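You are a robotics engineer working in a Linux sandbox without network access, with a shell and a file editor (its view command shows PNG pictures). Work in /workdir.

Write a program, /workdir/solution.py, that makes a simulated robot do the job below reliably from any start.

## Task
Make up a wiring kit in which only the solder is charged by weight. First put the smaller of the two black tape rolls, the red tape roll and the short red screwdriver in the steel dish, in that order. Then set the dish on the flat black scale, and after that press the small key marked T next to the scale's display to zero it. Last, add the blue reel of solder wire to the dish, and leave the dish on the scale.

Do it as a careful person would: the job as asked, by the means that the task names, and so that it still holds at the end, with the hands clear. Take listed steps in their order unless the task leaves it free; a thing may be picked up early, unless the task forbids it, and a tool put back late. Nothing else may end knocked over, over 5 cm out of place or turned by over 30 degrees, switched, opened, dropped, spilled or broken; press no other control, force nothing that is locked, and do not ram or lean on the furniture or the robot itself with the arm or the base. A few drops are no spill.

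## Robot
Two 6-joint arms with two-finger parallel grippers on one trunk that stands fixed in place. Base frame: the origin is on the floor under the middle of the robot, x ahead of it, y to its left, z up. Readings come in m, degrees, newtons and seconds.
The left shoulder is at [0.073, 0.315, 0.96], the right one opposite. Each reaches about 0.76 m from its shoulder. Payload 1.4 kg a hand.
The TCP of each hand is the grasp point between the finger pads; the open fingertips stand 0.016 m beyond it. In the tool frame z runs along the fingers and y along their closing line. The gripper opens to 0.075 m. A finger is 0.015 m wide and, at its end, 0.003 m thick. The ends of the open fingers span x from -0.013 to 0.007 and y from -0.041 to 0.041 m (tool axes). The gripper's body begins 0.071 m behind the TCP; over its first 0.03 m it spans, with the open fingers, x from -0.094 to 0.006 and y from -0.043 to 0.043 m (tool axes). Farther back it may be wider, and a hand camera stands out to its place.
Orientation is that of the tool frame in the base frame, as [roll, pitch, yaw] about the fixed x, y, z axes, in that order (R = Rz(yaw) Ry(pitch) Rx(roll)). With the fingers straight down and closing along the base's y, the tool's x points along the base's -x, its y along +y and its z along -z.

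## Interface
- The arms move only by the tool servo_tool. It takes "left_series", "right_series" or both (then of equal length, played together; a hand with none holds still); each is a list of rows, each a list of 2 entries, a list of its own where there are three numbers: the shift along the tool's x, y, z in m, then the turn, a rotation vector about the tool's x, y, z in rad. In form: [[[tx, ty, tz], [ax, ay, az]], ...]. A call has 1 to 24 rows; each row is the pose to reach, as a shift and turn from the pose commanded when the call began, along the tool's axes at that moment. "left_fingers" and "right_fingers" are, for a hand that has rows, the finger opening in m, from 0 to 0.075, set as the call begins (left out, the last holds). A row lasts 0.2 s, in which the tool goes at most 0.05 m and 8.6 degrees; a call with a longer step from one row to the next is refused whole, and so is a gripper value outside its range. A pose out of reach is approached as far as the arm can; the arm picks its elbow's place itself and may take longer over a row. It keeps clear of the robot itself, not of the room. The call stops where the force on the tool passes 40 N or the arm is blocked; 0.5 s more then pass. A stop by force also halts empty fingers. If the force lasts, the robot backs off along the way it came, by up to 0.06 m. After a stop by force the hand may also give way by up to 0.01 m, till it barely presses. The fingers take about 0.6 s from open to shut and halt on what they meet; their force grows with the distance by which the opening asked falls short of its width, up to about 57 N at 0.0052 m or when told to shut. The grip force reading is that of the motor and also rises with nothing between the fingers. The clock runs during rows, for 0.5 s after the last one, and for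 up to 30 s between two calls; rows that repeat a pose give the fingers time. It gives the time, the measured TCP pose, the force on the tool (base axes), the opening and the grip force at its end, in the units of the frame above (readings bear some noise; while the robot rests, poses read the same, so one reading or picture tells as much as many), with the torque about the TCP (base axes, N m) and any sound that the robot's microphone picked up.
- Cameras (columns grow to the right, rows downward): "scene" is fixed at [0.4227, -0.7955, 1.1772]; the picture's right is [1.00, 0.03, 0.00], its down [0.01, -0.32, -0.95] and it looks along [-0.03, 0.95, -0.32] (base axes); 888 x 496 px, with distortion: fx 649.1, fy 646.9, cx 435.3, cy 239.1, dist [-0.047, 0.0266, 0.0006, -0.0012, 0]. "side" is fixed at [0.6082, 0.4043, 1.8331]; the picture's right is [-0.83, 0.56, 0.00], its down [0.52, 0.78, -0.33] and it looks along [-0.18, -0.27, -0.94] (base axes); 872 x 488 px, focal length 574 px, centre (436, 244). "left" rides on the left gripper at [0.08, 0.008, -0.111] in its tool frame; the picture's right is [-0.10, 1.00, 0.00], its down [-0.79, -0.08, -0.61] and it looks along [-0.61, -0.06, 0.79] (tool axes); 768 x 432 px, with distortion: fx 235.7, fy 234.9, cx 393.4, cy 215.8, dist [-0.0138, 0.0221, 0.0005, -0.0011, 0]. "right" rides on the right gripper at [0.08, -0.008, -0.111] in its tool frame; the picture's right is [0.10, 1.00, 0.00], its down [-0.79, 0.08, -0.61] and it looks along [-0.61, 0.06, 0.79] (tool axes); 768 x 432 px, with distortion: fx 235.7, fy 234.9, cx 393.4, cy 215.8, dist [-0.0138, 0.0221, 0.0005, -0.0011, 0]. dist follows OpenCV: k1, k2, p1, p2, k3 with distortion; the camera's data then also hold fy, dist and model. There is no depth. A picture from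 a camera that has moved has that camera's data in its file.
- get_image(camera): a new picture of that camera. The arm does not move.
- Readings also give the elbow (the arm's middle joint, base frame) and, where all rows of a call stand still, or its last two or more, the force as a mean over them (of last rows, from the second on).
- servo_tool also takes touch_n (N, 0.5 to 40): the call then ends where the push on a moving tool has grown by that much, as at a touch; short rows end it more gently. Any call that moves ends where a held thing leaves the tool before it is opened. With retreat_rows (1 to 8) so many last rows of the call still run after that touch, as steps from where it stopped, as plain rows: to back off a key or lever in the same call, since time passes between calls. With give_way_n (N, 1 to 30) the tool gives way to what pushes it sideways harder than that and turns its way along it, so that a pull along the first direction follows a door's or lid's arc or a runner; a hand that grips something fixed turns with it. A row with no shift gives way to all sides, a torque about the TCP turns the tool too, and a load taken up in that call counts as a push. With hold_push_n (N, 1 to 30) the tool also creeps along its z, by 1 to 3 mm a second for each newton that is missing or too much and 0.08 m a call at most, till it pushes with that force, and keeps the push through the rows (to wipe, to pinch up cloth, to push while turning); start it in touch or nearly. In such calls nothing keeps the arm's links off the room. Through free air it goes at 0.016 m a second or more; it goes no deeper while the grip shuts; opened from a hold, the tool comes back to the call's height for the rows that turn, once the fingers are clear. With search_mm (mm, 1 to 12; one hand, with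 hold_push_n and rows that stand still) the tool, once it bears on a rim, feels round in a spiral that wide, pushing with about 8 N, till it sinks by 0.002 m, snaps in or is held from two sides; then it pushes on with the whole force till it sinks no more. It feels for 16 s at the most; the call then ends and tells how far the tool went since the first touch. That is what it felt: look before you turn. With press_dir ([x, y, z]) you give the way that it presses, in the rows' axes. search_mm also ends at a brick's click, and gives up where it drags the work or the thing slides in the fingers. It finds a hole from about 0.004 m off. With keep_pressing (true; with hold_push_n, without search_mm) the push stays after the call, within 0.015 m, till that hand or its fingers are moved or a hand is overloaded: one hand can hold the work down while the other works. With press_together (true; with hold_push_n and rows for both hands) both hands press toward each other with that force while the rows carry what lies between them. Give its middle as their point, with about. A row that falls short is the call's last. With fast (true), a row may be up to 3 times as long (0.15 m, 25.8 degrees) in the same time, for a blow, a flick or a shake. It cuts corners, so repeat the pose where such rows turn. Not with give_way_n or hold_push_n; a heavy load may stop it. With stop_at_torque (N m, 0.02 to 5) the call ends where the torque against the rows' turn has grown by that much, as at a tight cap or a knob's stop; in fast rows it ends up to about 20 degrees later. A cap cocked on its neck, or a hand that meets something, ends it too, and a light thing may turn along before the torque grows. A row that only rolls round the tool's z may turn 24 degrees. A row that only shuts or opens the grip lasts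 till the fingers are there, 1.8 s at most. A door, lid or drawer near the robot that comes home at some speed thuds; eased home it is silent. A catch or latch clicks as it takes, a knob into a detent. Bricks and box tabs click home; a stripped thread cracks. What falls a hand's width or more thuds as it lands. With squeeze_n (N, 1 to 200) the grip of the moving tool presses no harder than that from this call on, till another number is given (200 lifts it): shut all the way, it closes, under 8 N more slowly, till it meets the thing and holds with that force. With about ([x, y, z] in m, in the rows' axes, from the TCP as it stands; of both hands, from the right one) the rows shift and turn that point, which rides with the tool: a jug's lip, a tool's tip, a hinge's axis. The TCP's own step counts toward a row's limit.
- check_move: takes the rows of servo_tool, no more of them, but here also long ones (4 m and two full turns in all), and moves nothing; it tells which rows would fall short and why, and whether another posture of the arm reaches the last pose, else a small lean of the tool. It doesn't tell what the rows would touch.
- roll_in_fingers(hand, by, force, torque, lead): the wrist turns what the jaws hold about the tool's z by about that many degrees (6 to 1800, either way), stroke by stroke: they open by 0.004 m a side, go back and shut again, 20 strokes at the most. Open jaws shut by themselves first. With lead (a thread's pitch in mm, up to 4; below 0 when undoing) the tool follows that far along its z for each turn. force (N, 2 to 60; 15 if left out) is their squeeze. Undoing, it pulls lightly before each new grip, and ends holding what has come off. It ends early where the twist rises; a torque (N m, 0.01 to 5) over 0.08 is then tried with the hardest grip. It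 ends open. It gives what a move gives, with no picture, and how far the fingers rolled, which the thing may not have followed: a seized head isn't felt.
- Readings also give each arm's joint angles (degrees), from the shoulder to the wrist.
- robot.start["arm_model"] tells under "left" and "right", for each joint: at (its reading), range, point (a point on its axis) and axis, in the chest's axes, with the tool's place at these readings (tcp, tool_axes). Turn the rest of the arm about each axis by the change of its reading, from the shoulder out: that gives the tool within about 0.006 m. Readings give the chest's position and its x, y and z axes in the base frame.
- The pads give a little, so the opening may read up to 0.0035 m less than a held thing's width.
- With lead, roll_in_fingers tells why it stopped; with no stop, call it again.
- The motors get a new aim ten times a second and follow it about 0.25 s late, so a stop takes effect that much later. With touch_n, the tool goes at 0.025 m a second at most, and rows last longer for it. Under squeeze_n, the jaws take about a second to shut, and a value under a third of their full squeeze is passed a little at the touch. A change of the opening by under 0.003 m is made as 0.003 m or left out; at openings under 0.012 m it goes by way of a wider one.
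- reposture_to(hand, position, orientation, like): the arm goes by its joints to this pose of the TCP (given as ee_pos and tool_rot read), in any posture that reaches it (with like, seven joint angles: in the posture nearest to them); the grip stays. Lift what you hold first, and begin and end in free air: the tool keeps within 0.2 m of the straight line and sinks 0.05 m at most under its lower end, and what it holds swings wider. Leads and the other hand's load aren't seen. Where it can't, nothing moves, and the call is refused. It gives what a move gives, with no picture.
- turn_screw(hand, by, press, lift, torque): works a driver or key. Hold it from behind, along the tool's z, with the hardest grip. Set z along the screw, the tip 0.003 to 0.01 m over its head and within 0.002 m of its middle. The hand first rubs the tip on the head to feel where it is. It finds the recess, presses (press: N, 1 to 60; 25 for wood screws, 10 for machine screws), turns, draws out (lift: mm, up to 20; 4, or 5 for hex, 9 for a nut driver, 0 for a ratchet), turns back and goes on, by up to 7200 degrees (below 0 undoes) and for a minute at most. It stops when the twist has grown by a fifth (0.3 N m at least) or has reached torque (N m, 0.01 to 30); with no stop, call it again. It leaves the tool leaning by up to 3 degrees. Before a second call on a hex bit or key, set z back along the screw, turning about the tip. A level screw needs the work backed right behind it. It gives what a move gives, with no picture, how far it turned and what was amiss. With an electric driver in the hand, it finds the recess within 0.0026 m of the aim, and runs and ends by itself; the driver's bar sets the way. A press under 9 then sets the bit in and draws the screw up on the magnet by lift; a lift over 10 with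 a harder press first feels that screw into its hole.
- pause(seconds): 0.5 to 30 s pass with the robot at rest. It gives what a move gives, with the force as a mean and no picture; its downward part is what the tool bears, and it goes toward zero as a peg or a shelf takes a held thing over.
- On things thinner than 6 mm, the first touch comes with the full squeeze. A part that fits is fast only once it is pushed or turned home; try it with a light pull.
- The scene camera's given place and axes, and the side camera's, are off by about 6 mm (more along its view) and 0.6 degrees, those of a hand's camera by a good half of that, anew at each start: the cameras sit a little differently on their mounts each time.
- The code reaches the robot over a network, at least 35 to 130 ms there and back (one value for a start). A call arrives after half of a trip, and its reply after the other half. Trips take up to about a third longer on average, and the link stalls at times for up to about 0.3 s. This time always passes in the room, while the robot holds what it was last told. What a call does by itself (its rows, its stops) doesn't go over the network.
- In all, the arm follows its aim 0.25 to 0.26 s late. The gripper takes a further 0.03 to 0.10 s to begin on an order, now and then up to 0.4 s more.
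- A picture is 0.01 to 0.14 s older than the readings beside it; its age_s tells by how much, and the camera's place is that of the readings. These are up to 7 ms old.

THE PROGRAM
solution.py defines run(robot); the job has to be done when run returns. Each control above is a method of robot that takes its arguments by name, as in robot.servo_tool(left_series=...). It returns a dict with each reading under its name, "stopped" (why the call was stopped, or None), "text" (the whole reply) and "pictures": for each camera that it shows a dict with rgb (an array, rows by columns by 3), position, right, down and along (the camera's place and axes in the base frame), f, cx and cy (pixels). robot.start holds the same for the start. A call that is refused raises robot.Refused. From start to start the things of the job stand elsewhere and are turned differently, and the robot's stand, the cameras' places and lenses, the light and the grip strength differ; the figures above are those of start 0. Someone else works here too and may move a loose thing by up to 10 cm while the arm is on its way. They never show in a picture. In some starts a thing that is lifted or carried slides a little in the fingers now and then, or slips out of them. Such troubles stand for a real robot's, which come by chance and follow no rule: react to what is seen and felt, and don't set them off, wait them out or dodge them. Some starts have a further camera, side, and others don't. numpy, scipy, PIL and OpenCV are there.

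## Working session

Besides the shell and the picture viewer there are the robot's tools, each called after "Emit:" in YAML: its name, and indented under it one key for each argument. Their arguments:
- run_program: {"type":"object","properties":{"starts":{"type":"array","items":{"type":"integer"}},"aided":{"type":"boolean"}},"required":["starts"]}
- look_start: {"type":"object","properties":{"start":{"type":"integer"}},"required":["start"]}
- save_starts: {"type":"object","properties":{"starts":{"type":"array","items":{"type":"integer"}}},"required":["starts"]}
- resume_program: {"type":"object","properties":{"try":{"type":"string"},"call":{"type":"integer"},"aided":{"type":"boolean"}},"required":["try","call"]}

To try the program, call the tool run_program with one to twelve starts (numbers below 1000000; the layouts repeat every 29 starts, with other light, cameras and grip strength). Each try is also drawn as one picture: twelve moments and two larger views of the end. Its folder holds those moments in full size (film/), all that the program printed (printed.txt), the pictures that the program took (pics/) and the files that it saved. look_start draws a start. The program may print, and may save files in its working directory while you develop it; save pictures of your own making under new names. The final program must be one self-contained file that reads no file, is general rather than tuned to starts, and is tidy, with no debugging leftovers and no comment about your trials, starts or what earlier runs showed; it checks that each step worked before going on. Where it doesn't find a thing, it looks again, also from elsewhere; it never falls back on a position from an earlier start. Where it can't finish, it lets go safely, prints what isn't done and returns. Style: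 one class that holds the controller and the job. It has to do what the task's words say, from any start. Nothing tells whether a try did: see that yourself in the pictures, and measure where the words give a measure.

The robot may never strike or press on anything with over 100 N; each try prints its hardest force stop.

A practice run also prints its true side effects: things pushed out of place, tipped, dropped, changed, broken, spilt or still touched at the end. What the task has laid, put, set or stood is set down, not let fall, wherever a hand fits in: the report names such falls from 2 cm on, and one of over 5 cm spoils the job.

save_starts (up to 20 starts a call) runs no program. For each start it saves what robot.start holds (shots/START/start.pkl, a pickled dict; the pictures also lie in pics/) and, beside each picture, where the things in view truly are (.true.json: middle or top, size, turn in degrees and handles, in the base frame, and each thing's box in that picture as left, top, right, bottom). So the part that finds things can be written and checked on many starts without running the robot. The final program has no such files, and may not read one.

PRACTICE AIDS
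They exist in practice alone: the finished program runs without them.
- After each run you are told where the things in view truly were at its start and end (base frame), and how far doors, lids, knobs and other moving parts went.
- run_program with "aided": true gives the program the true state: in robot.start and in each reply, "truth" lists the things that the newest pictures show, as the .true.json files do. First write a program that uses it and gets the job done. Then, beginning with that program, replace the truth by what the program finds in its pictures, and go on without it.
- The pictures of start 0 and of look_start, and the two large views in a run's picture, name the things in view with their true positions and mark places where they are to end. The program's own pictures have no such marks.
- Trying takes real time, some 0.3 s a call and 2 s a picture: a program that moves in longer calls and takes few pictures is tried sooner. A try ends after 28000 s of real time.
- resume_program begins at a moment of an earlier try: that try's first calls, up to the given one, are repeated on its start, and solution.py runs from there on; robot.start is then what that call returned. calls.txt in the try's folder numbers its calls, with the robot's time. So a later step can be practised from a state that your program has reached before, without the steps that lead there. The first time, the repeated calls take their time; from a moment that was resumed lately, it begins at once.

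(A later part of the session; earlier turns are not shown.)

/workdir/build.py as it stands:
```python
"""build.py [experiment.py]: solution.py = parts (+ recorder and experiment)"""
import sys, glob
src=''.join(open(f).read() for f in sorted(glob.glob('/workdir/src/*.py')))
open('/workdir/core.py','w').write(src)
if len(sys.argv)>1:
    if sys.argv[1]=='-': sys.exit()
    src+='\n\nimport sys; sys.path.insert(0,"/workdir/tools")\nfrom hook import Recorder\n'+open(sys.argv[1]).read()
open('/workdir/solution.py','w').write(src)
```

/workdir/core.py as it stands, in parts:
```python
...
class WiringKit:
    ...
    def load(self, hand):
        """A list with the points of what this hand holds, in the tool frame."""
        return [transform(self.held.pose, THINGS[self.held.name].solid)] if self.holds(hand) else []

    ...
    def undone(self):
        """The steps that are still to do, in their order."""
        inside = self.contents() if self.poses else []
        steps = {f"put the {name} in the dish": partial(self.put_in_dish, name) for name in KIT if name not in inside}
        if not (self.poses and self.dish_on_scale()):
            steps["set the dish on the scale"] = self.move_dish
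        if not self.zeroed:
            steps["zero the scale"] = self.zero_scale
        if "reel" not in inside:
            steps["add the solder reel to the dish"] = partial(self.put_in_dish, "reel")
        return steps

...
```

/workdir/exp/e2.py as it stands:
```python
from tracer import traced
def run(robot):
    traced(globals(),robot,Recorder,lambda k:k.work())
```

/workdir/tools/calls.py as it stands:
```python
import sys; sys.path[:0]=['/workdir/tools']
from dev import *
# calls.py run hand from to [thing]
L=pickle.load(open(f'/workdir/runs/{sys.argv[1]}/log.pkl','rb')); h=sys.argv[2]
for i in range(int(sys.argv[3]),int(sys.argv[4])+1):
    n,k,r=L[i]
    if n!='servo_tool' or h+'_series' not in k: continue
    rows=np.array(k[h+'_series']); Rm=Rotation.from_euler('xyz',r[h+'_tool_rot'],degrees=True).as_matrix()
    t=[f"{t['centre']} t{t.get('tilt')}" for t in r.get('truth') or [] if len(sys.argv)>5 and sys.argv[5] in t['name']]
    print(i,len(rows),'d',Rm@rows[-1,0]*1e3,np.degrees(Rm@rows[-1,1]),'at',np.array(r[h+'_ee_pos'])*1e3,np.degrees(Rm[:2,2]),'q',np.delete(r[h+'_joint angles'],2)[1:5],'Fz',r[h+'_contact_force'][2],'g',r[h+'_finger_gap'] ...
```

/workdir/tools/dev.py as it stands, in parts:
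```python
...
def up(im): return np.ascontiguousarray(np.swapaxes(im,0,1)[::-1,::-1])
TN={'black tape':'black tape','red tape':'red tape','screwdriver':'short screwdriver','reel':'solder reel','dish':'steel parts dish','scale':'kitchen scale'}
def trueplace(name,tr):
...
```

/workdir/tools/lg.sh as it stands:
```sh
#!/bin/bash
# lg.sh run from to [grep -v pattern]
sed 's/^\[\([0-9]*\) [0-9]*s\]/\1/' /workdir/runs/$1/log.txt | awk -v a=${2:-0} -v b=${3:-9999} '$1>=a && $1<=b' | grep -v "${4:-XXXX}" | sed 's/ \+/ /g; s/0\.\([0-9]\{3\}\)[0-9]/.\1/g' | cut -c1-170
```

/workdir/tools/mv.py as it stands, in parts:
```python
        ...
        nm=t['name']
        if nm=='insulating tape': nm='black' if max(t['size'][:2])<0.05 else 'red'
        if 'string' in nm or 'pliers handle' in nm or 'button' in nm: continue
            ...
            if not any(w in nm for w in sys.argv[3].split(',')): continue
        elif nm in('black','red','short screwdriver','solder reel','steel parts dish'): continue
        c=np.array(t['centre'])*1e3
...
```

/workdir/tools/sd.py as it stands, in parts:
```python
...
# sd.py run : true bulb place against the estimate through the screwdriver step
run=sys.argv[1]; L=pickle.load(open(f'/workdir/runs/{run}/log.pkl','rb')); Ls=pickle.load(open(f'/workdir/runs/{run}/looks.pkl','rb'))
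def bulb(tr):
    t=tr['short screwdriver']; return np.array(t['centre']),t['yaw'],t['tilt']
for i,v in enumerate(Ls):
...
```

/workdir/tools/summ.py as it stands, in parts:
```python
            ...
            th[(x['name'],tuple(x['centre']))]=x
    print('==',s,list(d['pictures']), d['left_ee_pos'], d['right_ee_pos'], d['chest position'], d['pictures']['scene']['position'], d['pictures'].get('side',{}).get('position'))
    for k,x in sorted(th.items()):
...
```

```bash
cd /workdir; cat > tools/sum.py <<'E'
import sys,pickle,glob,re,os,numpy as np
# sum.py 015 : one summary per traced try
def name(t):
    n=t['name']
    return ('black' if min(sorted(t['size'])[1:])<0.05 else 'red') if n=='insulating tape' else {'short screwdriver':'driver','solder reel':'reel','steel parts dish':'dish','kitchen scale':'scale'}.get(n,n)
for d in sorted(sum((glob.glob(f'/workdir/runs/{a}*') for a in sys.argv[1:]),[]),key=lambda d:(d.split('/')[-1][:3],int(d.split('start')[-1]))):
    if not os.path.exists(d+'/log.pkl'): print(d,'no log'); continue
    L=pickle.load(open(d+'/log.pkl','rb')); T={}; first={}; moved={}; prev={}
    for i,(n,k,r) in enumerate(L):
        for t in r.get('truth') or []:
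            m=name(t); c=np.array(t['centre'])*1e3; T[m]=t; first.setdefault(m,c)
            if m in prev and np.linalg.norm(c-prev[m])>8 and 'left_ee_pos' in r and 'string' not in m:
                near=min(np.linalg.norm(np.array(r[h+'_ee_pos'])*1e3-c) for h in('left','right'))
                if abs(c[2]-prev[m][2])<3 and near>60 and not(m in('black','red','driver','reel','dish') and c[2]>first[m][2]+8): moved.setdefault(m,[]).append(i)
            prev[m]=c
    log=open(d+'/log.txt').read().splitlines()
    s=f"{os.path.basename(d)} L{int(d.split('start')[-1])%29} calls {len(L)} t {L[-1][2].get('time_s',0):.0f}"
    if 'dish' in T:
        D=np.array(T['dish']['centre'])*1e3; S=np.array(T['scale']['centre'])*1e3
        s+=f" dish off {np.linalg.norm((D-S)[:2]):.0f} z{D[2]:.0f} t{T['dish']['tilt']} |"
        for m in('black','red','driver','reel'):
            c=np.array(T[m]['centre'])*1e3-D; s+=f" {m} r{np.linalg.norm(c[:2]):.0f} z{c[2]:+.0f} t{T[m]['tilt']}"
        s+=''.join(f" | {m} off {np.linalg.norm(prev[m]-first[m]):.0f}" for m in prev if m not in('black','red','driver','reel','dish') and 'string' not in m and np.linalg.norm(prev[m]-first[m])>10)
    print(s, 'MOVED '+str(moved) if moved else '')
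    for l in log:
        if 'PRINT' in l and 'made up' not in l or 'Error' in l: print('    ',re.sub(r' \d+s\] PRINT( Mishap:)?',']',l)[:140])
E
python3 tools/sum.py 014_start1 | cut -c1-220; python3 build.py exp/e2.py
```

```text
014_start1 L1 calls 287 t 524 dish off 23 z799 t0 | black r36 z+2 t0 red r30 z+1 t0 driver r26 z+21 t86 reel r27 z+16 t0 | lid off 352 | gauge block off 11 
     [225] the display does not show zero
014_start19 L19 calls 239 t 441 dish off 22 z799 t0 | black r37 z+2 t0 red r32 z+1 t0 driver r40 z+8 t95 reel r43 z+24 t18 | lid off 352 | screwdriver bit off 26 MOVED {'screwdriver bit': [110, 111, 111, 112, 112, 113, 1
```

Emit:
run_program:
  starts: [0,3,34,35,46,47,52,41]
  aided: true

```text
start 0: the program ran to its end; ended at 644 s after 327 calls; force stops 0; side effects: handle rest tipped; vibrato spring was pushed out of place; handle rest was pushed out of place; soldering iron was pushed out of place; parts dish doesn't lie flat; picture: runs/015_start0/film.png
truly, at the start (base frame, m): insulating tape middle [0.543, 0.308, 0.786], turned -90.0 degrees; steel parts dish middle [0.424, 0.327, 0.783], turned -92.0 degrees; insulating tape middle [0.552, 0.295, 0.768], turned -90.0 degrees; short screwdriver middle [0.732, 0.303, 0.77], turned -99.0 degrees; kitchen scale middle [0.462, -0.168, 0.769], turned 115.0 degrees; kitchen scale tare button middle [0.517, -0.082, 0.779], slid to -0.0 (shut 0.0, open 0.002); solder reel middle [0.458, 0.009, 0.783], turned -106.0 degrees; handle rest middle [0.439, 0.13, 0.808], turned -152.0 degrees; guitar string middle [0.501, 0.509, 0.767]; guitar string middle [0.502, 0.577, 0.777]; soldering iron middle [0.559, 0.195, 0.837], turned 28.0 degrees; slip-joint pliers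 handle middle [0.545, 0.146, 0.768], turned to 0.0 degrees (shut 0.0, open 28.0); guitar string middle [0.543, 0.591, 0.776]; guitar string middle [0.488, 0.753, 0.815]; slip-joint pliers middle [0.555, 0.172, 0.768], turned -155.0 degrees; guitar string middle [0.491, 0.757, 0.813]
truly, at the end (base frame, m): insulating tape middle [0.12, -0.16, 0.055], turned -18.0 degrees; steel parts dish middle [0.392, 0.03, 0.798], turned -93.0 degrees; insulating tape middle [0.38, 0.003, 0.784], turned 123.0 degrees; short screwdriver middle [0.655, 0.18, 0.771], turned 141.0 degrees; kitchen scale middle [0.462, -0.168, 0.769], turned 115.0 degrees; kitchen scale tare button middle [0.517, -0.082, 0.779], slid to -0.0 (shut 0.0, open 0.002); solder reel middle [0.467, 0.005, 0.783], turned -96.0 degrees; string offcut middle [0.464, 0.588, 0.763]; guitar string middle [0.501, 0.509, 0.767]; guitar string middle [0.502, 0.577, 0.777]; guitar string middle [0.543, 0.591, 0.776]; guitar neck middle [0.579, 0.56, 0.781], turned -33.0 degrees; guitar string middle [0.488, 0.753, 0.815]; guitar string middle [0.491, 0.757, 0.813]; guitar string middle [0.483, 0.766, 0.814]; long-nose pliers middle [0.618, 0.364, 0.766], turned -175.0 degrees
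truly, parts that move: kitchen scale tare button slides from 0 (shut) to 2 (open) mm: -0 at the start, -0 to -0 on the way, -0 at the end; slip-joint pliers handle turns from 0 (shut) to 28 (open) degrees: 0 at the start, 0 to 0 on the way, 0 at the end; long-nose pliers handle turns from 0 (shut) to 28 (open) degrees: -0 at the start, -0 to -0 on the way, -0 at the end; sixth tuner key turns from 0 (shut) to 360 (open) degrees: -0 at the start, -0 to -0 on the way, -0 at the end; fifth tuner key turns from 0 (shut) to 360 (open) degrees: -0 at the start, -0 to -0 on the way, -0 at the end; fourth tuner key turns from 0 (shut) to 360 (open) degrees: -0 at the start, -0 to -0 on the way, -0 at the end
Mishap: the left arm was stopped: stopped in row 1 (left hand): the held thing left the tool; the commanded pose is now the measured one
Mishap: the left arm was stopped: stopped in row 2 (left hand): the held thing left the tool; the commanded pose is now the measured one
Mishap: the left arm was stopped: stopped in row 12 (left hand): the held thing left the tool; the commanded pose is now the measured one
Mishap: the dish is not to be seen
Mishap: the dish is not to be seen
Mishap: the dish is not to be seen
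Mishap: the dish is not to be seen
Mishap: the dish is not to be seen
Mishap: the dish is not to be seen
Mishap: the dish is not to be seen
Mishap: the dish is not to be seen
Not done: set the dish on the scale; zero the scale

start 3: the program ran to its end; ended at 479 s after 246 calls; force stops 0; side effects: none; picture: runs/015_start3/film.png
truly, at the start (base frame, m): insulating tape middle [0.493, 0.208, 0.786], turned -90.0 degrees; steel parts dish middle [0.374, 0.227, 0.783], turned -92.0 degrees; insulating tape middle [0.502, 0.195, 0.768], turned -90.0 degrees; short screwdriver middle [0.682, 0.203, 0.77], turned -99.0 degrees; kitchen scale middle [0.412, -0.305, 0.769], turned 126.0 degrees; kitchen scale tare button middle [0.45, -0.21, 0.779], slid to -0.0 (shut 0.0, open 0.002); solder reel middle [0.36, -0.08, 0.783], turned 74.0 degrees; handle rest middle [0.389, 0.03, 0.808], turned -152.0 degrees; string offcut middle [0.414, 0.488, 0.763]; guitar string middle [0.452, 0.477, 0.777]; soldering iron middle [0.509, 0.095, 0.837], turned 28.0 degrees; guitar string middle [0.438, 0.653, 0.815]; guitar string middle [0.451, 0.409, 0.767]; guitar string middle [0.441, 0.657, 0.813]; guitar string middle [0.433, 0.666, 0.814]; guitar string middle [0.493, 0.491, 0.776]
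truly, at the end (base frame, m): insulating tape middle [0.356, -0.32, 0.801], turned 162.0 degrees; steel parts dish middle [0.391, -0.32, 0.799], turned 101.0 degrees; insulating tape middle [0.396, -0.35, 0.8], turned 72.0 degrees; short screwdriver middle [0.379, -0.329, 0.82], turned 46.0 degrees; kitchen scale middle [0.412, -0.305, 0.769], turned 126.0 degrees; kitchen scale tare button middle [0.45, -0.21, 0.779], slid to -0.0 (shut 0.0, open 0.002); solder reel middle [0.418, -0.292, 0.815], turned 68.0 degrees; guitar string middle [0.452, 0.477, 0.777]; guitar string middle [0.451, 0.409, 0.767]; guitar string middle [0.438, 0.653, 0.815]; guitar string middle [0.441, 0.657, 0.813]; guitar string middle [0.433, 0.666, 0.814]; guitar string middle [0.493, 0.491, 0.776]; guitar neck middle [0.529, 0.46, 0.781], turned -33.0 degrees; sixth tuner key middle [0.609, 0.35, 0.795], turned to 0.0 degrees (shut 0.0, open 360.0); long-nose pliers middle [0.568, 0.264, 0.766], turned -174.0 degrees
truly, parts that move: kitchen scale tare button slides from 0 (shut) to 2 (open) mm: -0 at the start, -0 to 2 on the way, -0 at the end; sixth tuner key turns from 0 (shut) to 360 (open) degrees: -0 at the start, -0 to -0 on the way, 0 at the end; fifth tuner key turns from 0 (shut) to 360 (open) degrees: -0 at the start, -0 to -0 on the way, 0 at the end; long-nose pliers handle turns from 0 (shut) to 28 (open) degrees: -0 at the start, -0 to -0 on the way, -0 at the end; fourth tuner key turns from 0 (shut) to 360 (open) degrees: -0 at the start, -0 to -0 on the way, -0 at the end; third tuner key turns from 0 (shut) to 360 (open) degrees: -0 at the start, -0 to -0 on the way, -0 at the end; second tuner key turns from 0 (shut) to 360 (open) degrees: -0 at the start, -0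 to -0 on the way, -0 at the end; slip-joint pliers handle turns from 0 (shut) to 28 (open) degrees: 0 at the start, 0 to 0 on the way, 0 at the end
The wiring kit is made up.

start 34: the program ran to its end; ended at 435 s after 243 calls; force stops 0; side effects: none; picture: runs/015_start34/film.png
truly, at the start (base frame, m): insulating tape middle [0.493, 0.258, 0.786], turned -90.0 degrees; steel parts dish middle [0.374, 0.277, 0.783], turned -92.0 degrees; insulating tape middle [0.502, 0.245, 0.768], turned -90.0 degrees; short screwdriver middle [0.682, 0.253, 0.77], turned -99.0 degrees; kitchen scale middle [0.441, -0.23, 0.769], turned 12.0 degrees; kitchen scale tare button middle [0.513, -0.303, 0.779], slid to -0.0 (shut 0.0, open 0.002); solder reel middle [0.474, -0.044, 0.783], turned -167.0 degrees; handle rest middle [0.389, 0.08, 0.808], turned -152.0 degrees; string offcut middle [0.414, 0.538, 0.763]; guitar string middle [0.452, 0.527, 0.777]; guitar string middle [0.451, 0.459, 0.767]; soldering iron middle [0.509, 0.145, 0.837], turned 28.0 degrees; guitar string middle [0.493, 0.541, 0.776]; guitar string middle [0.438, 0.703, 0.815]; guitar neck middle [0.529, 0.51, 0.781], turned -33.0 degrees; guitar string middle [0.44, 0.707, 0.813]
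truly, at the end (base frame, m): insulating tape middle [0.454, -0.237, 0.801], turned 178.0 degrees; steel parts dish middle [0.431, -0.212, 0.799], turned -133.0 degrees; insulating tape middle [0.447, -0.184, 0.8], turned -151.0 degrees; short screwdriver middle [0.452, -0.212, 0.819], turned -167.0 degrees; kitchen scale middle [0.441, -0.23, 0.769], turned 12.0 degrees; kitchen scale tare button middle [0.513, -0.303, 0.779], slid to -0.0 (shut 0.0, open 0.002); solder reel middle [0.397, -0.226, 0.815], turned -153.0 degrees; string offcut middle [0.414, 0.538, 0.763]; guitar string middle [0.452, 0.527, 0.777]; guitar string middle [0.451, 0.459, 0.767]; guitar string middle [0.493, 0.541, 0.776]; guitar neck middle [0.529, 0.51, 0.781], turned -33.0 degrees; guitar string middle [0.438, 0.703, 0.815]; guitar string middle [0.44, 0.707, 0.813]; guitar string middle [0.433, 0.716, 0.814]; long-nose pliers middle [0.567, 0.314, 0.766], turned -175.0 degrees
truly, parts that move: kitchen scale tare button slides from 0 (shut) to 2 (open) mm: -0 at the start, -0 to 2 on the way, -0 at the end; sixth tuner key turns from 0 (shut) to 360 (open) degrees: -0 at the start, -0 to -0 on the way, 0 at the end; long-nose pliers handle turns from 0 (shut) to 28 (open) degrees: -0 at the start, -0 to -0 on the way, -0 at the end; fifth tuner key turns from 0 (shut) to 360 (open) degrees: -0 at the start, -0 to -0 on the way, -0 at the end; fourth tuner key turns from 0 (shut) to 360 (open) degrees: -0 at the start, -0 to -0 on the way, -0 at the end; slip-joint pliers handle turns from 0 (shut) to 28 (open) degrees: 0 at the start, 0 to 0 on the way, 0 at the end
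The wiring kit is made up.

start 35: the program ran to its end; ended at 451 s after 261 calls; force stops 0; side effects: none; picture: runs/015_start35/film.png
truly, at the start (base frame, m): insulating tape middle [0.543, 0.308, 0.786], turned -90.0 degrees; steel parts dish middle [0.424, 0.327, 0.783], turned -92.0 degrees; insulating tape middle [0.552, 0.295, 0.768], turned -90.0 degrees; short screwdriver middle [0.732, 0.303, 0.77], turned -99.0 degrees; kitchen scale middle [0.507, -0.204, 0.769], turned -99.0 degrees; kitchen scale tare button middle [0.414, -0.246, 0.779], slid to -0.0 (shut 0.0, open 0.002); solder reel middle [0.386, 0.034, 0.783], turned 91.0 degrees; handle rest middle [0.439, 0.13, 0.808], turned -152.0 degrees; soldering iron middle [0.559, 0.195, 0.837], turned 28.0 degrees; slip-joint pliers middle [0.555, 0.172, 0.768], turned -155.0 degrees; slip-joint pliers handle middle [0.545, 0.146, 0.768], turned to 0.0 degrees (shut 0.0, open 28.0); tape scrap middle [0.597, 0.282, 0.766], turned -90.0 degrees; guitar string middle [0.501, 0.509, 0.767]; long-nose pliers handle middle [0.599, 0.348, 0.766], turned to -0.0 degrees (shut 0.0, open 28.0); long-nose pliers middle [0.618, 0.364, 0.766], turned -173.0 degrees; cloth tape middle [0.629, 0.046, 0.784], turned -90.0 degrees
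truly, at the end (base frame, m): insulating tape middle [0.495, -0.208, 0.801], turned 177.0 degrees; steel parts dish middle [0.511, -0.191, 0.799], turned -174.0 degrees; insulating tape middle [0.544, -0.189, 0.8], turned 105.0 degrees; short screwdriver middle [0.516, -0.193, 0.819], turned -83.0 degrees; kitchen scale middle [0.507, -0.204, 0.769], turned -99.0 degrees; kitchen scale tare button middle [0.414, -0.246, 0.779], slid to -0.0 (shut 0.0, open 0.002); solder reel middle [0.49, -0.153, 0.822], turned 98.0 degrees; guitar string middle [0.501, 0.509, 0.767]; guitar string middle [0.502, 0.577, 0.777]; guitar string middle [0.543, 0.591, 0.776]; guitar neck middle [0.579, 0.56, 0.781], turned -33.0 degrees; guitar string middle [0.488, 0.753, 0.815]; guitar string middle [0.483, 0.766, 0.814]
truly, parts that move: kitchen scale tare button slides from 0 (shut) to 2 (open) mm: -0 at the start, -0 to 2 on the way, -0 at the end; slip-joint pliers handle turns from 0 (shut) to 28 (open) degrees: 0 at the start, 0 to 0 on the way, 0 at the end; long-nose pliers handle turns from 0 (shut) to 28 (open) degrees: -0 at the start, -0 to -0 on the way, -0 at the end; sixth tuner key turns from 0 (shut) to 360 (open) degrees: -0 at the start, -0 to -0 on the way, -0 at the end; fifth tuner key turns from 0 (shut) to 360 (open) degrees: -0 at the start, -0 to -0 on the way, -0 at the end
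Mishap: the right arm was stopped: stopped in row 1 (right hand): the held thing left the tool; the commanded pose is now the measured one
The wiring kit is made up.

start 46: the program ran to its end; ended at 487 s after 267 calls; force stops 0; side effects: none; picture: runs/015_start46/film.png
truly, at the start (base frame, m): insulating tape middle [0.543, 0.258, 0.786], turned -90.0 degrees; steel parts dish middle [0.424, 0.277, 0.783], turned -92.0 degrees; insulating tape middle [0.552, 0.245, 0.768], turned -90.0 degrees; short screwdriver middle [0.732, 0.253, 0.77], turned -99.0 degrees; kitchen scale middle [0.467, -0.239, 0.769], turned -68.0 degrees; kitchen scale tare button middle [0.408, -0.322, 0.779], slid to -0.0 (shut 0.0, open 0.002); solder reel middle [0.396, -0.017, 0.783], turned -120.0 degrees; handle rest middle [0.439, 0.08, 0.808], turned -152.0 degrees; guitar string middle [0.502, 0.527, 0.777]; guitar string middle [0.501, 0.459, 0.767]; soldering iron middle [0.559, 0.145, 0.837], turned 28.0 degrees; guitar string middle [0.488, 0.703, 0.815]; guitar string middle [0.543, 0.541, 0.776]; guitar string middle [0.49, 0.707, 0.813]; guitar string middle [0.483, 0.716, 0.814]; slip-joint pliers handle middle [0.545, 0.096, 0.768], turned to 0.0 degrees (shut 0.0, open 28.0)
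truly, at the end (base frame, m): insulating tape middle [0.502, -0.226, 0.801], turned -41.0 degrees; steel parts dish middle [0.47, -0.217, 0.799], turned -100.0 degrees; insulating tape middle [0.473, -0.184, 0.8], turned -115.0 degrees; short screwdriver middle [0.491, -0.205, 0.819], turned -141.0 degrees; kitchen scale middle [0.467, -0.239, 0.769], turned -68.0 degrees; kitchen scale tare button middle [0.408, -0.322, 0.779], slid to -0.0 (shut 0.0, open 0.002); solder reel middle [0.443, -0.235, 0.815], turned -119.0 degrees; string offcut middle [0.464, 0.538, 0.763]; guitar string middle [0.502, 0.527, 0.777]; guitar string middle [0.501, 0.459, 0.767]; guitar string middle [0.543, 0.541, 0.776]; guitar string middle [0.488, 0.703, 0.815]; guitar neck middle [0.579, 0.51, 0.781], turned -33.0 degrees; guitar string middle [0.49, 0.707, 0.813]; guitar string middle [0.483, 0.716, 0.814]; long-nose pliers middle [0.617, 0.314, 0.766], turned -174.0 degrees
truly, parts that move: kitchen scale tare button slides from 0 (shut) to 2 (open) mm: -0 at the start, -0 to 2 on the way, -0 at the end; slip-joint pliers handle turns from 0 (shut) to 28 (open) degrees: 0 at the start, 0 to 0 on the way, 0 at the end; long-nose pliers handle turns from 0 (shut) to 28 (open) degrees: -0 at the start, -0 to -0 on the way, -0 at the end; sixth tuner key turns from 0 (shut) to 360 (open) degrees: -0 at the start, -0 to -0 on the way, -0 at the end; fifth tuner key turns from 0 (shut) to 360 (open) degrees: -0 at the start, -0 to -0 on the way, -0 at the end; third tuner key turns from 0 (shut) to 360 (open) degrees: -0 at the start, -0 to -0 on the way, -0 at the end
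Mishap: the right arm was stopped: stopped in row 17 (right hand): the arm was blocked; the commanded pose is now the measured one
Mishap: the fingers meet something on the way to the reel
The wiring kit is made up.

start 47: the program ran to its end; ended at 644 s after 362 calls; force stops 0; side effects: iron stand tipped; iron stand was pushed out of place; soldering iron was pushed out of place; picture: runs/015_start47/film.png
truly, at the start (base frame, m): insulating tape middle [0.543, 0.208, 0.786], turned -90.0 degrees; steel parts dish middle [0.424, 0.227, 0.783], turned -92.0 degrees; insulating tape middle [0.552, 0.195, 0.768], turned -90.0 degrees; short screwdriver middle [0.732, 0.203, 0.77], turned -99.0 degrees; kitchen scale middle [0.458, -0.309, 0.769], turned -167.0 degrees; kitchen scale tare button middle [0.385, -0.237, 0.779], slid to -0.0 (shut 0.0, open 0.002); solder reel middle [0.516, -0.104, 0.783], turned 126.0 degrees; handle rest middle [0.439, 0.03, 0.808], turned -152.0 degrees; soldering iron middle [0.559, 0.095, 0.837], turned 28.0 degrees; guitar string middle [0.501, 0.409, 0.767]; slip-joint pliers middle [0.555, 0.072, 0.768], turned -155.0 degrees; long-nose pliers handle middle [0.599, 0.248, 0.766], turned to -0.0 degrees (shut 0.0, open 28.0); tape scrap middle [0.597, 0.182, 0.766], turned -90.0 degrees; long-nose pliers middle [0.617, 0.264, 0.766], turned -173.0 degrees; slip-joint pliers handle middle [0.545, 0.046, 0.768], turned to 0.0 degrees (shut 0.0, open 28.0); guitar string middle [0.502, 0.477, 0.777]
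truly, at the end (base frame, m): insulating tape middle [0.449, -0.362, 0.801], turned 143.0 degrees; steel parts dish middle [0.453, -0.328, 0.799], turned -170.0 degrees; insulating tape middle [0.485, -0.326, 0.8], turned 161.0 degrees; short screwdriver middle [0.461, -0.34, 0.819], turned 126.0 degrees; kitchen scale middle [0.458, -0.309, 0.769], turned -167.0 degrees; kitchen scale tare button middle [0.386, -0.237, 0.779], slid to -0.0 (shut 0.0, open 0.002); solder reel middle [0.418, -0.311, 0.815], turned 173.0 degrees; guitar string middle [0.502, 0.477, 0.777]; guitar string middle [0.501, 0.409, 0.767]; guitar string middle [0.488, 0.653, 0.815]; guitar string middle [0.49, 0.657, 0.813]; guitar string middle [0.483, 0.666, 0.814]; guitar string middle [0.543, 0.491, 0.776]; guitar neck middle [0.579, 0.46, 0.781], turned -33.0 degrees; soldering iron middle [0.489, 0.166, 0.777], turned 10.0 degrees
truly, parts that move: kitchen scale tare button slides from 0 (shut) to 2 (open) mm: -0 at the start, -0 to 2 on the way, -0 at the end; long-nose pliers handle turns from 0 (shut) to 28 (open) degrees: -0 at the start, -0 to -0 on the way, -0 at the end; slip-joint pliers handle turns from 0 (shut) to 28 (open) degrees: 0 at the start, 0 to 0.2 on the way, 0.2 at the end; sixth tuner key turns from 0 (shut) to 360 (open) degrees: -0 at the start, -0 to -0 on the way, -0 at the end; fifth tuner key turns from 0 (shut) to 360 (open) degrees: -0 at the start, -0 to -0 on the way, -0 at the end; fourth tuner key turns from 0 (shut) to 360 (open) degrees: -0 at the start, -0 to -0 on the way, -0 at the end; third tuner key turns from 0 (shut) to 360 (open) degrees: -0 at the start, -0 to -0 on the way, -0 at the end; second tuner key turns from 0 (shut) to 360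 (open) degrees: -0 at the start, -0 to -0 on the way, -0 at the end
Mishap: the fingers missed the dish
Mishap: the display does not show zero
Mishap: the display does not show zero
Mishap: the display does not show zero
The wiring kit is made up.

start 52: the program ran to its end; ended at 500 s after 275 calls; force stops 0; side effects: none; picture: runs/015_start52/film.png
truly, at the start (base frame, m): insulating tape middle [0.543, 0.258, 0.786], turned -90.0 degrees; steel parts dish middle [0.424, 0.277, 0.783], turned -92.0 degrees; insulating tape middle [0.552, 0.245, 0.768], turned -90.0 degrees; short screwdriver middle [0.732, 0.253, 0.77], turned -99.0 degrees; kitchen scale middle [0.49, -0.241, 0.769], turned -24.0 degrees; kitchen scale tare button middle [0.504, -0.342, 0.779], slid to -0.0 (shut 0.0, open 0.002); solder reel middle [0.403, -0.045, 0.783], turned 9.0 degrees; handle rest middle [0.439, 0.08, 0.808], turned -152.0 degrees; soldering iron middle [0.559, 0.145, 0.837], turned 28.0 degrees; slip-joint pliers middle [0.555, 0.122, 0.768], turned -155.0 degrees; slip-joint pliers handle middle [0.545, 0.096, 0.768], turned to 0.0 degrees (shut 0.0, open 28.0); tape scrap middle [0.597, 0.232, 0.766], turned -90.0 degrees; guitar string middle [0.501, 0.459, 0.767]; long-nose pliers handle middle [0.599, 0.298, 0.766], turned to -0.0 degrees (shut 0.0, open 28.0); long-nose pliers middle [0.618, 0.314, 0.766], turned -173.0 degrees; cloth tape middle [0.629, -0.004, 0.784], turned -90.0 degrees
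truly, at the end (base frame, m): insulating tape middle [0.523, -0.232, 0.801], turned -55.0 degrees; steel parts dish middle [0.493, -0.219, 0.799], turned -99.0 degrees; insulating tape middle [0.495, -0.19, 0.8], turned -53.0 degrees; short screwdriver middle [0.513, -0.211, 0.819], turned -136.0 degrees; kitchen scale middle [0.49, -0.241, 0.769], turned -24.0 degrees; kitchen scale tare button middle [0.505, -0.342, 0.779], slid to -0.0 (shut 0.0, open 0.002); solder reel middle [0.473, -0.239, 0.815], turned 63.0 degrees; guitar string middle [0.502, 0.527, 0.777]; guitar string middle [0.501, 0.459, 0.767]; guitar string middle [0.543, 0.541, 0.776]; guitar string middle [0.488, 0.703, 0.815]; guitar string middle [0.491, 0.707, 0.813]; guitar string middle [0.483, 0.716, 0.814]; guitar neck middle [0.579, 0.51, 0.781], turned -33.0 degrees
truly, parts that move: kitchen scale tare button slides from 0 (shut) to 2 (open) mm: -0 at the start, -0 to 2 on the way, -0 at the end; slip-joint pliers handle turns from 0 (shut) to 28 (open) degrees: 0 at the start, 0 to 0 on the way, 0 at the end; long-nose pliers handle turns from 0 (shut) to 28 (open) degrees: -0 at the start, -0 to -0 on the way, -0 at the end; sixth tuner key turns from 0 (shut) to 360 (open) degrees: -0 at the start, -0 to -0 on the way, 0 at the end; fifth tuner key turns from 0 (shut) to 360 (open) degrees: -0 at the start, -0 to -0 on the way, 0 at the end; third tuner key turns from 0 (shut) to 360 (open) degrees: 0 at the start, 0 to 0 on the way, 0 at the end; second tuner key turns from 0 (shut) to 360 (open) degrees: 0 at the start, 0 to 0 on the way, 0 at the end
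Mishap: the left arm was stopped: stopped in row 1 (left hand): the held thing left the tool; the commanded pose is now the measured one
The wiring kit is made up.

start 41: the program ran to its end; ended at 756 s after 396 calls; force stops 0; side effects: none; picture: runs/015_start41/film.png
truly, at the start (base frame, m): insulating tape middle [0.543, 0.258, 0.786], turned -90.0 degrees; steel parts dish middle [0.424, 0.277, 0.783], turned -92.0 degrees; insulating tape middle [0.552, 0.245, 0.768], turned -90.0 degrees; short screwdriver middle [0.732, 0.253, 0.77], turned -99.0 degrees; kitchen scale middle [0.461, -0.2, 0.769], turned -56.0 degrees; kitchen scale tare button middle [0.42, -0.294, 0.779], slid to -0.0 (shut 0.0, open 0.002); solder reel middle [0.5, -0.011, 0.783], turned -102.0 degrees; handle rest middle [0.439, 0.08, 0.808], turned -152.0 degrees; soldering iron middle [0.559, 0.145, 0.837], turned 28.0 degrees; slip-joint pliers middle [0.555, 0.122, 0.768], turned -155.0 degrees; slip-joint pliers handle middle [0.545, 0.096, 0.768], turned to 0.0 degrees (shut 0.0, open 28.0); tape scrap middle [0.597, 0.232, 0.766], turned -90.0 degrees; long-nose pliers handle middle [0.599, 0.298, 0.766], turned to -0.0 degrees (shut 0.0, open 28.0); guitar string middle [0.501, 0.459, 0.767]; long-nose pliers middle [0.618, 0.314, 0.766], turned -173.0 degrees; iron stand middle [0.644, 0.205, 0.807], turned -165.0 degrees
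truly, at the end (base frame, m): insulating tape middle [0.44, -0.218, 0.801], turned -133.0 degrees; steel parts dish middle [0.46, -0.186, 0.799], turned 166.0 degrees; insulating tape middle [0.488, -0.194, 0.8], turned 139.0 degrees; short screwdriver middle [0.465, -0.21, 0.819], turned 130.0 degrees; kitchen scale middle [0.461, -0.2, 0.769], turned -56.0 degrees; kitchen scale tare button middle [0.42, -0.293, 0.779], slid to -0.0 (shut 0.0, open 0.002); solder reel middle [0.5, -0.011, 0.783], turned -102.0 degrees; guitar string middle [0.502, 0.527, 0.777]; guitar string middle [0.501, 0.459, 0.767]; guitar string middle [0.488, 0.703, 0.815]; guitar string middle [0.543, 0.541, 0.776]; guitar string middle [0.491, 0.707, 0.813]; guitar string middle [0.483, 0.716, 0.814]; guitar neck middle [0.579, 0.51, 0.781], turned -33.0 degrees
truly, parts that move: kitchen scale tare button slides from 0 (shut) to 2 (open) mm: -0 at the start, -0 to 2 on the way, -0 at the end; slip-joint pliers handle turns from 0 (shut) to 28 (open) degrees: 0 at the start, 0 to 0 on the way, 0 at the end; long-nose pliers handle turns from 0 (shut) to 28 (open) degrees: -0 at the start, -0 to -0 on the way, -0 at the end; sixth tuner key turns from 0 (shut) to 360 (open) degrees: -0 at the start, -0 to -0 on the way, -0 at the end; fifth tuner key turns from 0 (shut) to 360 (open) degrees: -0 at the start, -0 to -0 on the way, -0 at the end; third tuner key turns from 0 (shut) to 360 (open) degrees: 0 at the start, 0 to 0 on the way, 0 at the end; second tuner key turns from 0 (shut) to 360 (open) degrees: 0 at the start, 0 to 0 on the way, 0 at the end; fourth tuner key turns from 0 (shut) to 360 (open) degrees: 0 at the start, 0 to 0 on the way, 0 at the end
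Mishap: the display does not show zero
Mishap: the display does not show zero
Mishap: the display does not show zero
Mishap: the display does not show zero
Mishap: the display does not show zero
Mishap: the display does not show zero
Mishap: the display does not show zero
Mishap: the display does not show zero
Mishap: the display does not show zero
Mishap: the display does not show zero
Not done: zero the scale; add the solder reel to the dish
```

```bash
cd /workdir; python3 tools/sum.py 015 | grep -v "^    " | sed 's/| lid off [0-9]*//; s/MOVED.*//' | cut -c1-220; python3 tools/sum.py 015_start0 | head -5; n=$(grep -m1 ">move_dish" runs/015_start0/log.txt | sed 's/^\[\([0-9]*\).*/\1/'); bash tools/lg.sh 015_start0 $n $((n+40)) 'search\|>' | tail -n +2 | head -50
```

```text
015_start0 L0 calls 328 t 644 dish off 210 z798 t28 | black r332 z-743 t0 red r30 z-14 t28 driver r303 z-27 t83 reel r79 z-15 t0 | handle rest off 70 | soldering iron off 59  | long spring off 38 | screwdriver bit off 13
015_start3 L3 calls 247 t 479 dish off 26 z799 t0 | black r35 z+2 t0 red r30 z+1 t0 driver r15 z+21 t92 reel r39 z+16 t0  | screwdriver bit off 19 
015_start34 L5 calls 244 t 435 dish off 21 z799 t0 | black r34 z+2 t0 red r32 z+1 t0 driver r21 z+20 t92 reel r37 z+16 t0  | screwdriver bit off 26 
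015_start35 L6 calls 262 t 451 dish off 14 z799 t0 | black r23 z+2 t0 red r33 z+1 t0 driver r5 z+20 t92 reel r43 z+23 t23 | soldering iron off 12  | screwdriver bit off 19 
015_start41 L12 calls 397 t 756 dish off 14 z799 t0 | black r38 z+2 t0 red r29 z+1 t0 driver r25 z+20 t92 reel r180 z-16 t0  | screwdriver bit off 13 
015_start46 L17 calls 268 t 487 dish off 22 z799 t0 | black r33 z+2 t0 red r33 z+1 t0 driver r24 z+20 t92 reel r32 z+16 t0 | soldering iron off 17  | screwdriver bit off 13 
015_start47 L18 calls 363 t 644 dish off 20 z799 t0 | black r34 z+2 t0 red r32 z+1 t0 driver r14 z+20 t92 reel r39 z+16 t0 | handle rest off 31 | soldering iron off 116 | iron stand off 50  | screwdriver bit off 13 
015_start52 L23 calls 276 t 500 dish off 22 z799 t0 | black r33 z+2 t0 red r29 z+1 t0 driver r22 z+20 t92 reel r28 z+16 t0 | soldering iron off 11  
015_start0 L0 calls 328 t 644 dish off 210 z798 t28 | black r332 z-743 t0 red r30 z-14 t28 driver r303 z-27 t83 reel r79 z-15 t0 | handle rest off 70 | soldering iron off 59 | lid off 352 | long spring off 38 | screwdriver bit off 13 MOVED {'screwdriver bit': [126, 127, 128, 129, 130, 131, 132, 133, 134, 135, 136, 137, 138, 139, 140, 141, 143, 144, 145, 146, 147, 148, 149, 150, 151, 152, 153, 154, 155, 156, 157, 158, 159, 160, 161, 162], 'black': [173], 'reel': [192], 'long spring': [192]}
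     [134] the left arm was stopped: stopped in row 1 (left hand): the held thing left the tool; the commanded pose is now the measured one
     [173] the left arm was stopped: stopped in row 2 (left hand): the held thing left the tool; the commanded pose is now the measured one
     [192] the left arm was stopped: stopped in row 12 (left hand): the held thing left the tool; the commanded pose is now the measured one
     [206] the dish is not to be seen
192 travel RAISED the left arm was stopped: stopped in row 12 (left hand): the held thing left the tool; the commanded pose is now the measured one
192 approach RAISED the left arm was stopped: stopped in row 12 (left hand): the held thing left the tool; the commanded pose is now the measured one
192 move_dish RAISED the left arm was stopped: stopped in row 12 (left hand): the held thing left the tool; the commanded pose is now the measured one
192 PRINT Mishap: the left arm was stopped: stopped in row 12 (left hand): the held thing left the tool; the commanded pose is now the measured one
206 find RAISED the dish is not to be seen
206 inspect_dish RAISED the dish is not to be seen
206 recover RAISED the dish is not to be seen
206 PRINT Mishap: the dish is not to be seen
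211 refine dish [.415,.040,.799 y0 t1,-2] 0.32 shift [-2.8 -2.6 0. ]
```

```bash
cd /workdir; bash tools/lg.sh 015_start0 168 192 'search\|refine' | cut -c1-150; python3 tools/calls.py 015_start0 left 186 192 dish | cut -c1-200; python3 tools/calls.py 015_start0 left 170 174 dish | cut -c1-200;  python3 tools/calls.py 015_start0 left 131 136 short | cut -c1-200
```

```text
169 settle left (.404,.364,.823 h-46 lean36 tilt10) .002 -> [0.5 1. 1. ] n=2 lag=[ 1.5 -3.1 -2.2] F=[3.2, 2.5, -0.1]
172 settle left (.404,.364,.811 h-46 lean36 tilt10) -> [-3.6 1.9 -5. ] n=3 lag=[ -8.1 1.7 -19.5] F=[-1.3, 2.0, 8.1]
172 lower left (.404,.364,.811 h-46 lean36 tilt10) -> .005 
173 settle RAISED the left arm was stopped: stopped in row 2 (left hand): the held thing left the tool; the commanded pose is now the measured one
173 set_down RAISED the left arm was stopped: stopped in row 2 (left hand): the held thing left the tool; the commanded pose is now the measured one
173 put_in_dish RAISED the left arm was stopped: stopped in row 2 (left hand): the held thing left the tool; the commanded pose is now the measured on
173 PRINT Mishap: the left arm was stopped: stopped in row 2 (left hand): the held thing left the tool; the commanded pose is now the measured one
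173 >recover 
175 fingers left .075 -> gap .074 0.0
175 >find left screwdriver
176 travel left (.421,.303,.893 h-20 lean15 tilt24) -> n=1 off=[-1.8 -0.5 0.6]
177 look left -> #11 s4 q3=90 res=[-0.2 0.8 -0.7 0. 0.1 0.1]
178 travel left (.465,.231,.893 h5 lean0 tilt25) -> n=1 off=[-1.1 1.2 2.9]
179 look left -> #12 s24 q3=72 res=[-1.1 1.1 -1. 0.2 0. -0. ]
179 find left screwdriver -> <2> [.414,.355,.767 y-25 t0,0]
179 >move_dish 
179 >pick dish 
179 >approach dish 
179 plan_pinch -> left (.341,.325,.795 h89 lean2 tilt19) .030 
180 travel left (.326,.326,.840 h89 lean2 tilt19) -> n=1 off=[-0.2 -1.1 -2.2]
181 fingers left .030 -> gap .029 0.1
181 settle left (.326,.326,.840 h89 lean2 tilt19) .003 -> [ 1.1 -0.1 2.2] n=0 lag=[ 0.9 -0.2 2.3] F=[0.6, -1.2, -1.2]
182 look left -> #13 s2 q3=144 res=[ 1.5 0.6 1.8 0.1 -0.3 0. ]
182 confirm dish -> True 
184 settle left (.333,.327,.823 h89 lean2 tilt19) .002 -> [-0.3 0.3 -0.4] n=2 lag=[-1.4 -0.4 -2.7] F=[-1.1, 0.8, 1.7]
185 settle left (.339,.327,.807 h89 lean2 tilt19) .002 -> [ 0.7 -0.8 -0.5] n=1 lag=[-0.8 -1.2 -2.9] F=[-1.8, 1.1, 1.5]
186 settle left (.343,.327,.795 h89 lean2 tilt19) -> [ 0.6 -0.7 0.3] n=1 lag=[-0.4 -1.8 -2.5] F=[-0.1, 0.3, 3.0]
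186 lower left (.343,.327,.795 h89 lean2 tilt19) -> -.000 
187 fingers left .012 -> gap .011 0.0
188 fingers left .008 -> gap .007 0.0
189 fingers left 0 -> gap .003 56.3
190 >approach scale 
190 plan_release <(6, 36, 4, 4)> scale -> left (.385,-.125,.809 h49 lean2 tilt19) .015 
192 travel RAISED the left arm was stopped: stopped in row 12 (left hand): the held thing left the tool; the commanded pose is now the measured one
192 approach RAISED the left arm was stopped: stopped in row 12 (left hand): the held thing left the tool; the commanded pose is now the measured one
192 move_dish RAISED the left arm was stopped: stopped in row 12 (left hand): the held thing left the tool; the commanded pose is now the measured one
192 PRINT Mishap: the left arm was stopped: stopped in row 12 (left hand): the held thing left the tool; the commanded pose is now the measured one
192 >recover 
186 2 d [  4.9  -0.8 -12.5] [ 0.  -0.2 -0. ] at [354.  329.5 798.1] [20.5  3.4] q [  8.3 146.7   3.9  87.9] Fz 3.0 g 0.0298 [0.424, 0.327, 0.783] t2  
187 1 d [0. 0. 0.] [0. 0. 0.] at [354.  329.2 798.1] [20.4  3.3] q [  8.3 146.7   3.9  87.9] Fz 0.7 g 0.0118 [0.424, 0.327, 0.783] t2  
188 1 d [0. 0. 0.] [0. 0. 0.] at [353.9 329.1 797.9] [20.4  3.3] q [  8.3 146.7   3.9  87.9] Fz -0.3 g 0.0078 [0.423, 0.327, 0.783] t2  
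189 1 d [0. 0. 0.] [0. 0. 0.] at [352.8 328.9 796.6] [20.2  3.3] q [  8.5 146.7   4.1  87.9] Fz -0.6 g 0.0032 [0.423, 0.329, 0.784] t3  
190 13 d [19.3  1.7 65.8] [-0.2 -4.7 -0.6] at [348.6 327.1 841.2] [19.1  3. ] q [ -0.7 142.2  18.8  87.9] Fz -7.5 g 0.0032 [0.417, 0.329, 0.824] t1  
191 18 d [-30.5 -97.1 105.8] [-2.2  0.6 -8.5] at [324.5 232.8 944.3] [19.1 -0.8] q [-16.8 129.7  47.7  91.1] Fz -6.1 g 0.0032 [0.391, 0.225, 0.926] t2  
192 17 d [ -41.1 -255.4   13.6] [ -2.2  -0.9 -22.4] at [359.7  60.2 965.8] [22.7 -9.3] q [  1.1 111.8  42.3  95.1] Fz -0.3 g 0.0 [0.392, 0.03, 0.798] t28 stopped in row 12 (left hand): the held thing 
170 2 d [  0.5   1.1 -11. ] [ 0.3 -0.2  0. ] at [417.2 364.5 820.6] [ 17.7 -29.9] q [ 27.1 111.3  34.4  53.2] Fz 3.7 g 0.0232 [0.424, 0.327, 0.783] t2  
171 1 d [-2.1  0.7 -6.7] [0.2 0.3 0. ] at [418.8 363.1 819.5] [ 18.4 -30.4] q [ 27.2 111.8  33.2  52.3] Fz 8.2 g 0.0232 [0.424, 0.327, 0.783] t2  
172 2 d [-3.7  2.  -5.6] [ 0.8  1.2 -0.1] at [418.6 363.3 819. ] [ 18.4 -30.4] q [ 27.2 111.9  33.1  52.4] Fz 8.1 g 0.0232 [0.424, 0.327, 0.783] t2  
173 2 d [-3.6  1.9  1. ] [ 0.8  1.1 -0. ] at [412.4 367.4 809.5] [ 17.  -29.2] q [ 28.2 112.1  33.2  54.4] Fz 1.0 g 0.0 [0.424, 0.327, 0.783] t2 stopped in row 2 (left hand): the held thing left the t
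174 9 d [ 7.8  7.3 50.2] [-0.   0.1 -0. ] at [416.6 370.5 853.8] [ 16.  -29.5] q [ 25.1 105.2  44.7  54.4] Fz -2.0 g 0.0 [0.424, 0.327, 0.783] t2  
131 1 d [-1.6 -0.6 -2.5] [-0.2  0.5 -0.2] at [698.3 299.3 793.4] [37.3 -3.3] q [69.7 45.2 24.5 85.4] Fz 2.7 g 0.0469 [0.732, 0.303, 0.77] t83  
132 1 d [-1.8 -0.6 -2.4] [-0.1  0.2 -0.1] at [699.1 299.2 793. ] [37.7 -3.3] q [69.5 46.  23.4 85.4] Fz 5.7 g 0.0469 [0.732, 0.303, 0.77] t83  
133 1 d [0. 0. 0.] [0. 0. 0.] at [699.5 298.7 792.1] [37.8 -3.3] q [69.4 46.4 23.  85.3] Fz 2.1 g 0.03 [0.733, 0.302, 0.771] t82  
134 1 d [0. 0. 0.] [0. 0. 0.] at [701.3 298.8 793.4] [38.2 -3.5] q [69.3 46.6 22.3 85.1] Fz 0.6 g 0.0252 [0.734, 0.303, 0.773] t87 stopped in row 1 (left hand): the held thing left the tool; the comma
135 1 d [0. 0. 0.] [0. 0. 0.] at [701.5 298.8 793.4] [38.2 -3.5] q [69.3 46.6 22.2 85.1] Fz 0.1 g 0.0352 [0.735, 0.304, 0.771] t83  
136 9 d [-0.6 10.9 49.9] [ 0.1 -0.  -0. ] at [694.5 306.1 825.4] [36.8 -3.3] q [67.  42.8 30.3 84.9] Fz -1.0 g 0.0352 [0.735, 0.304, 0.771] t83  
```

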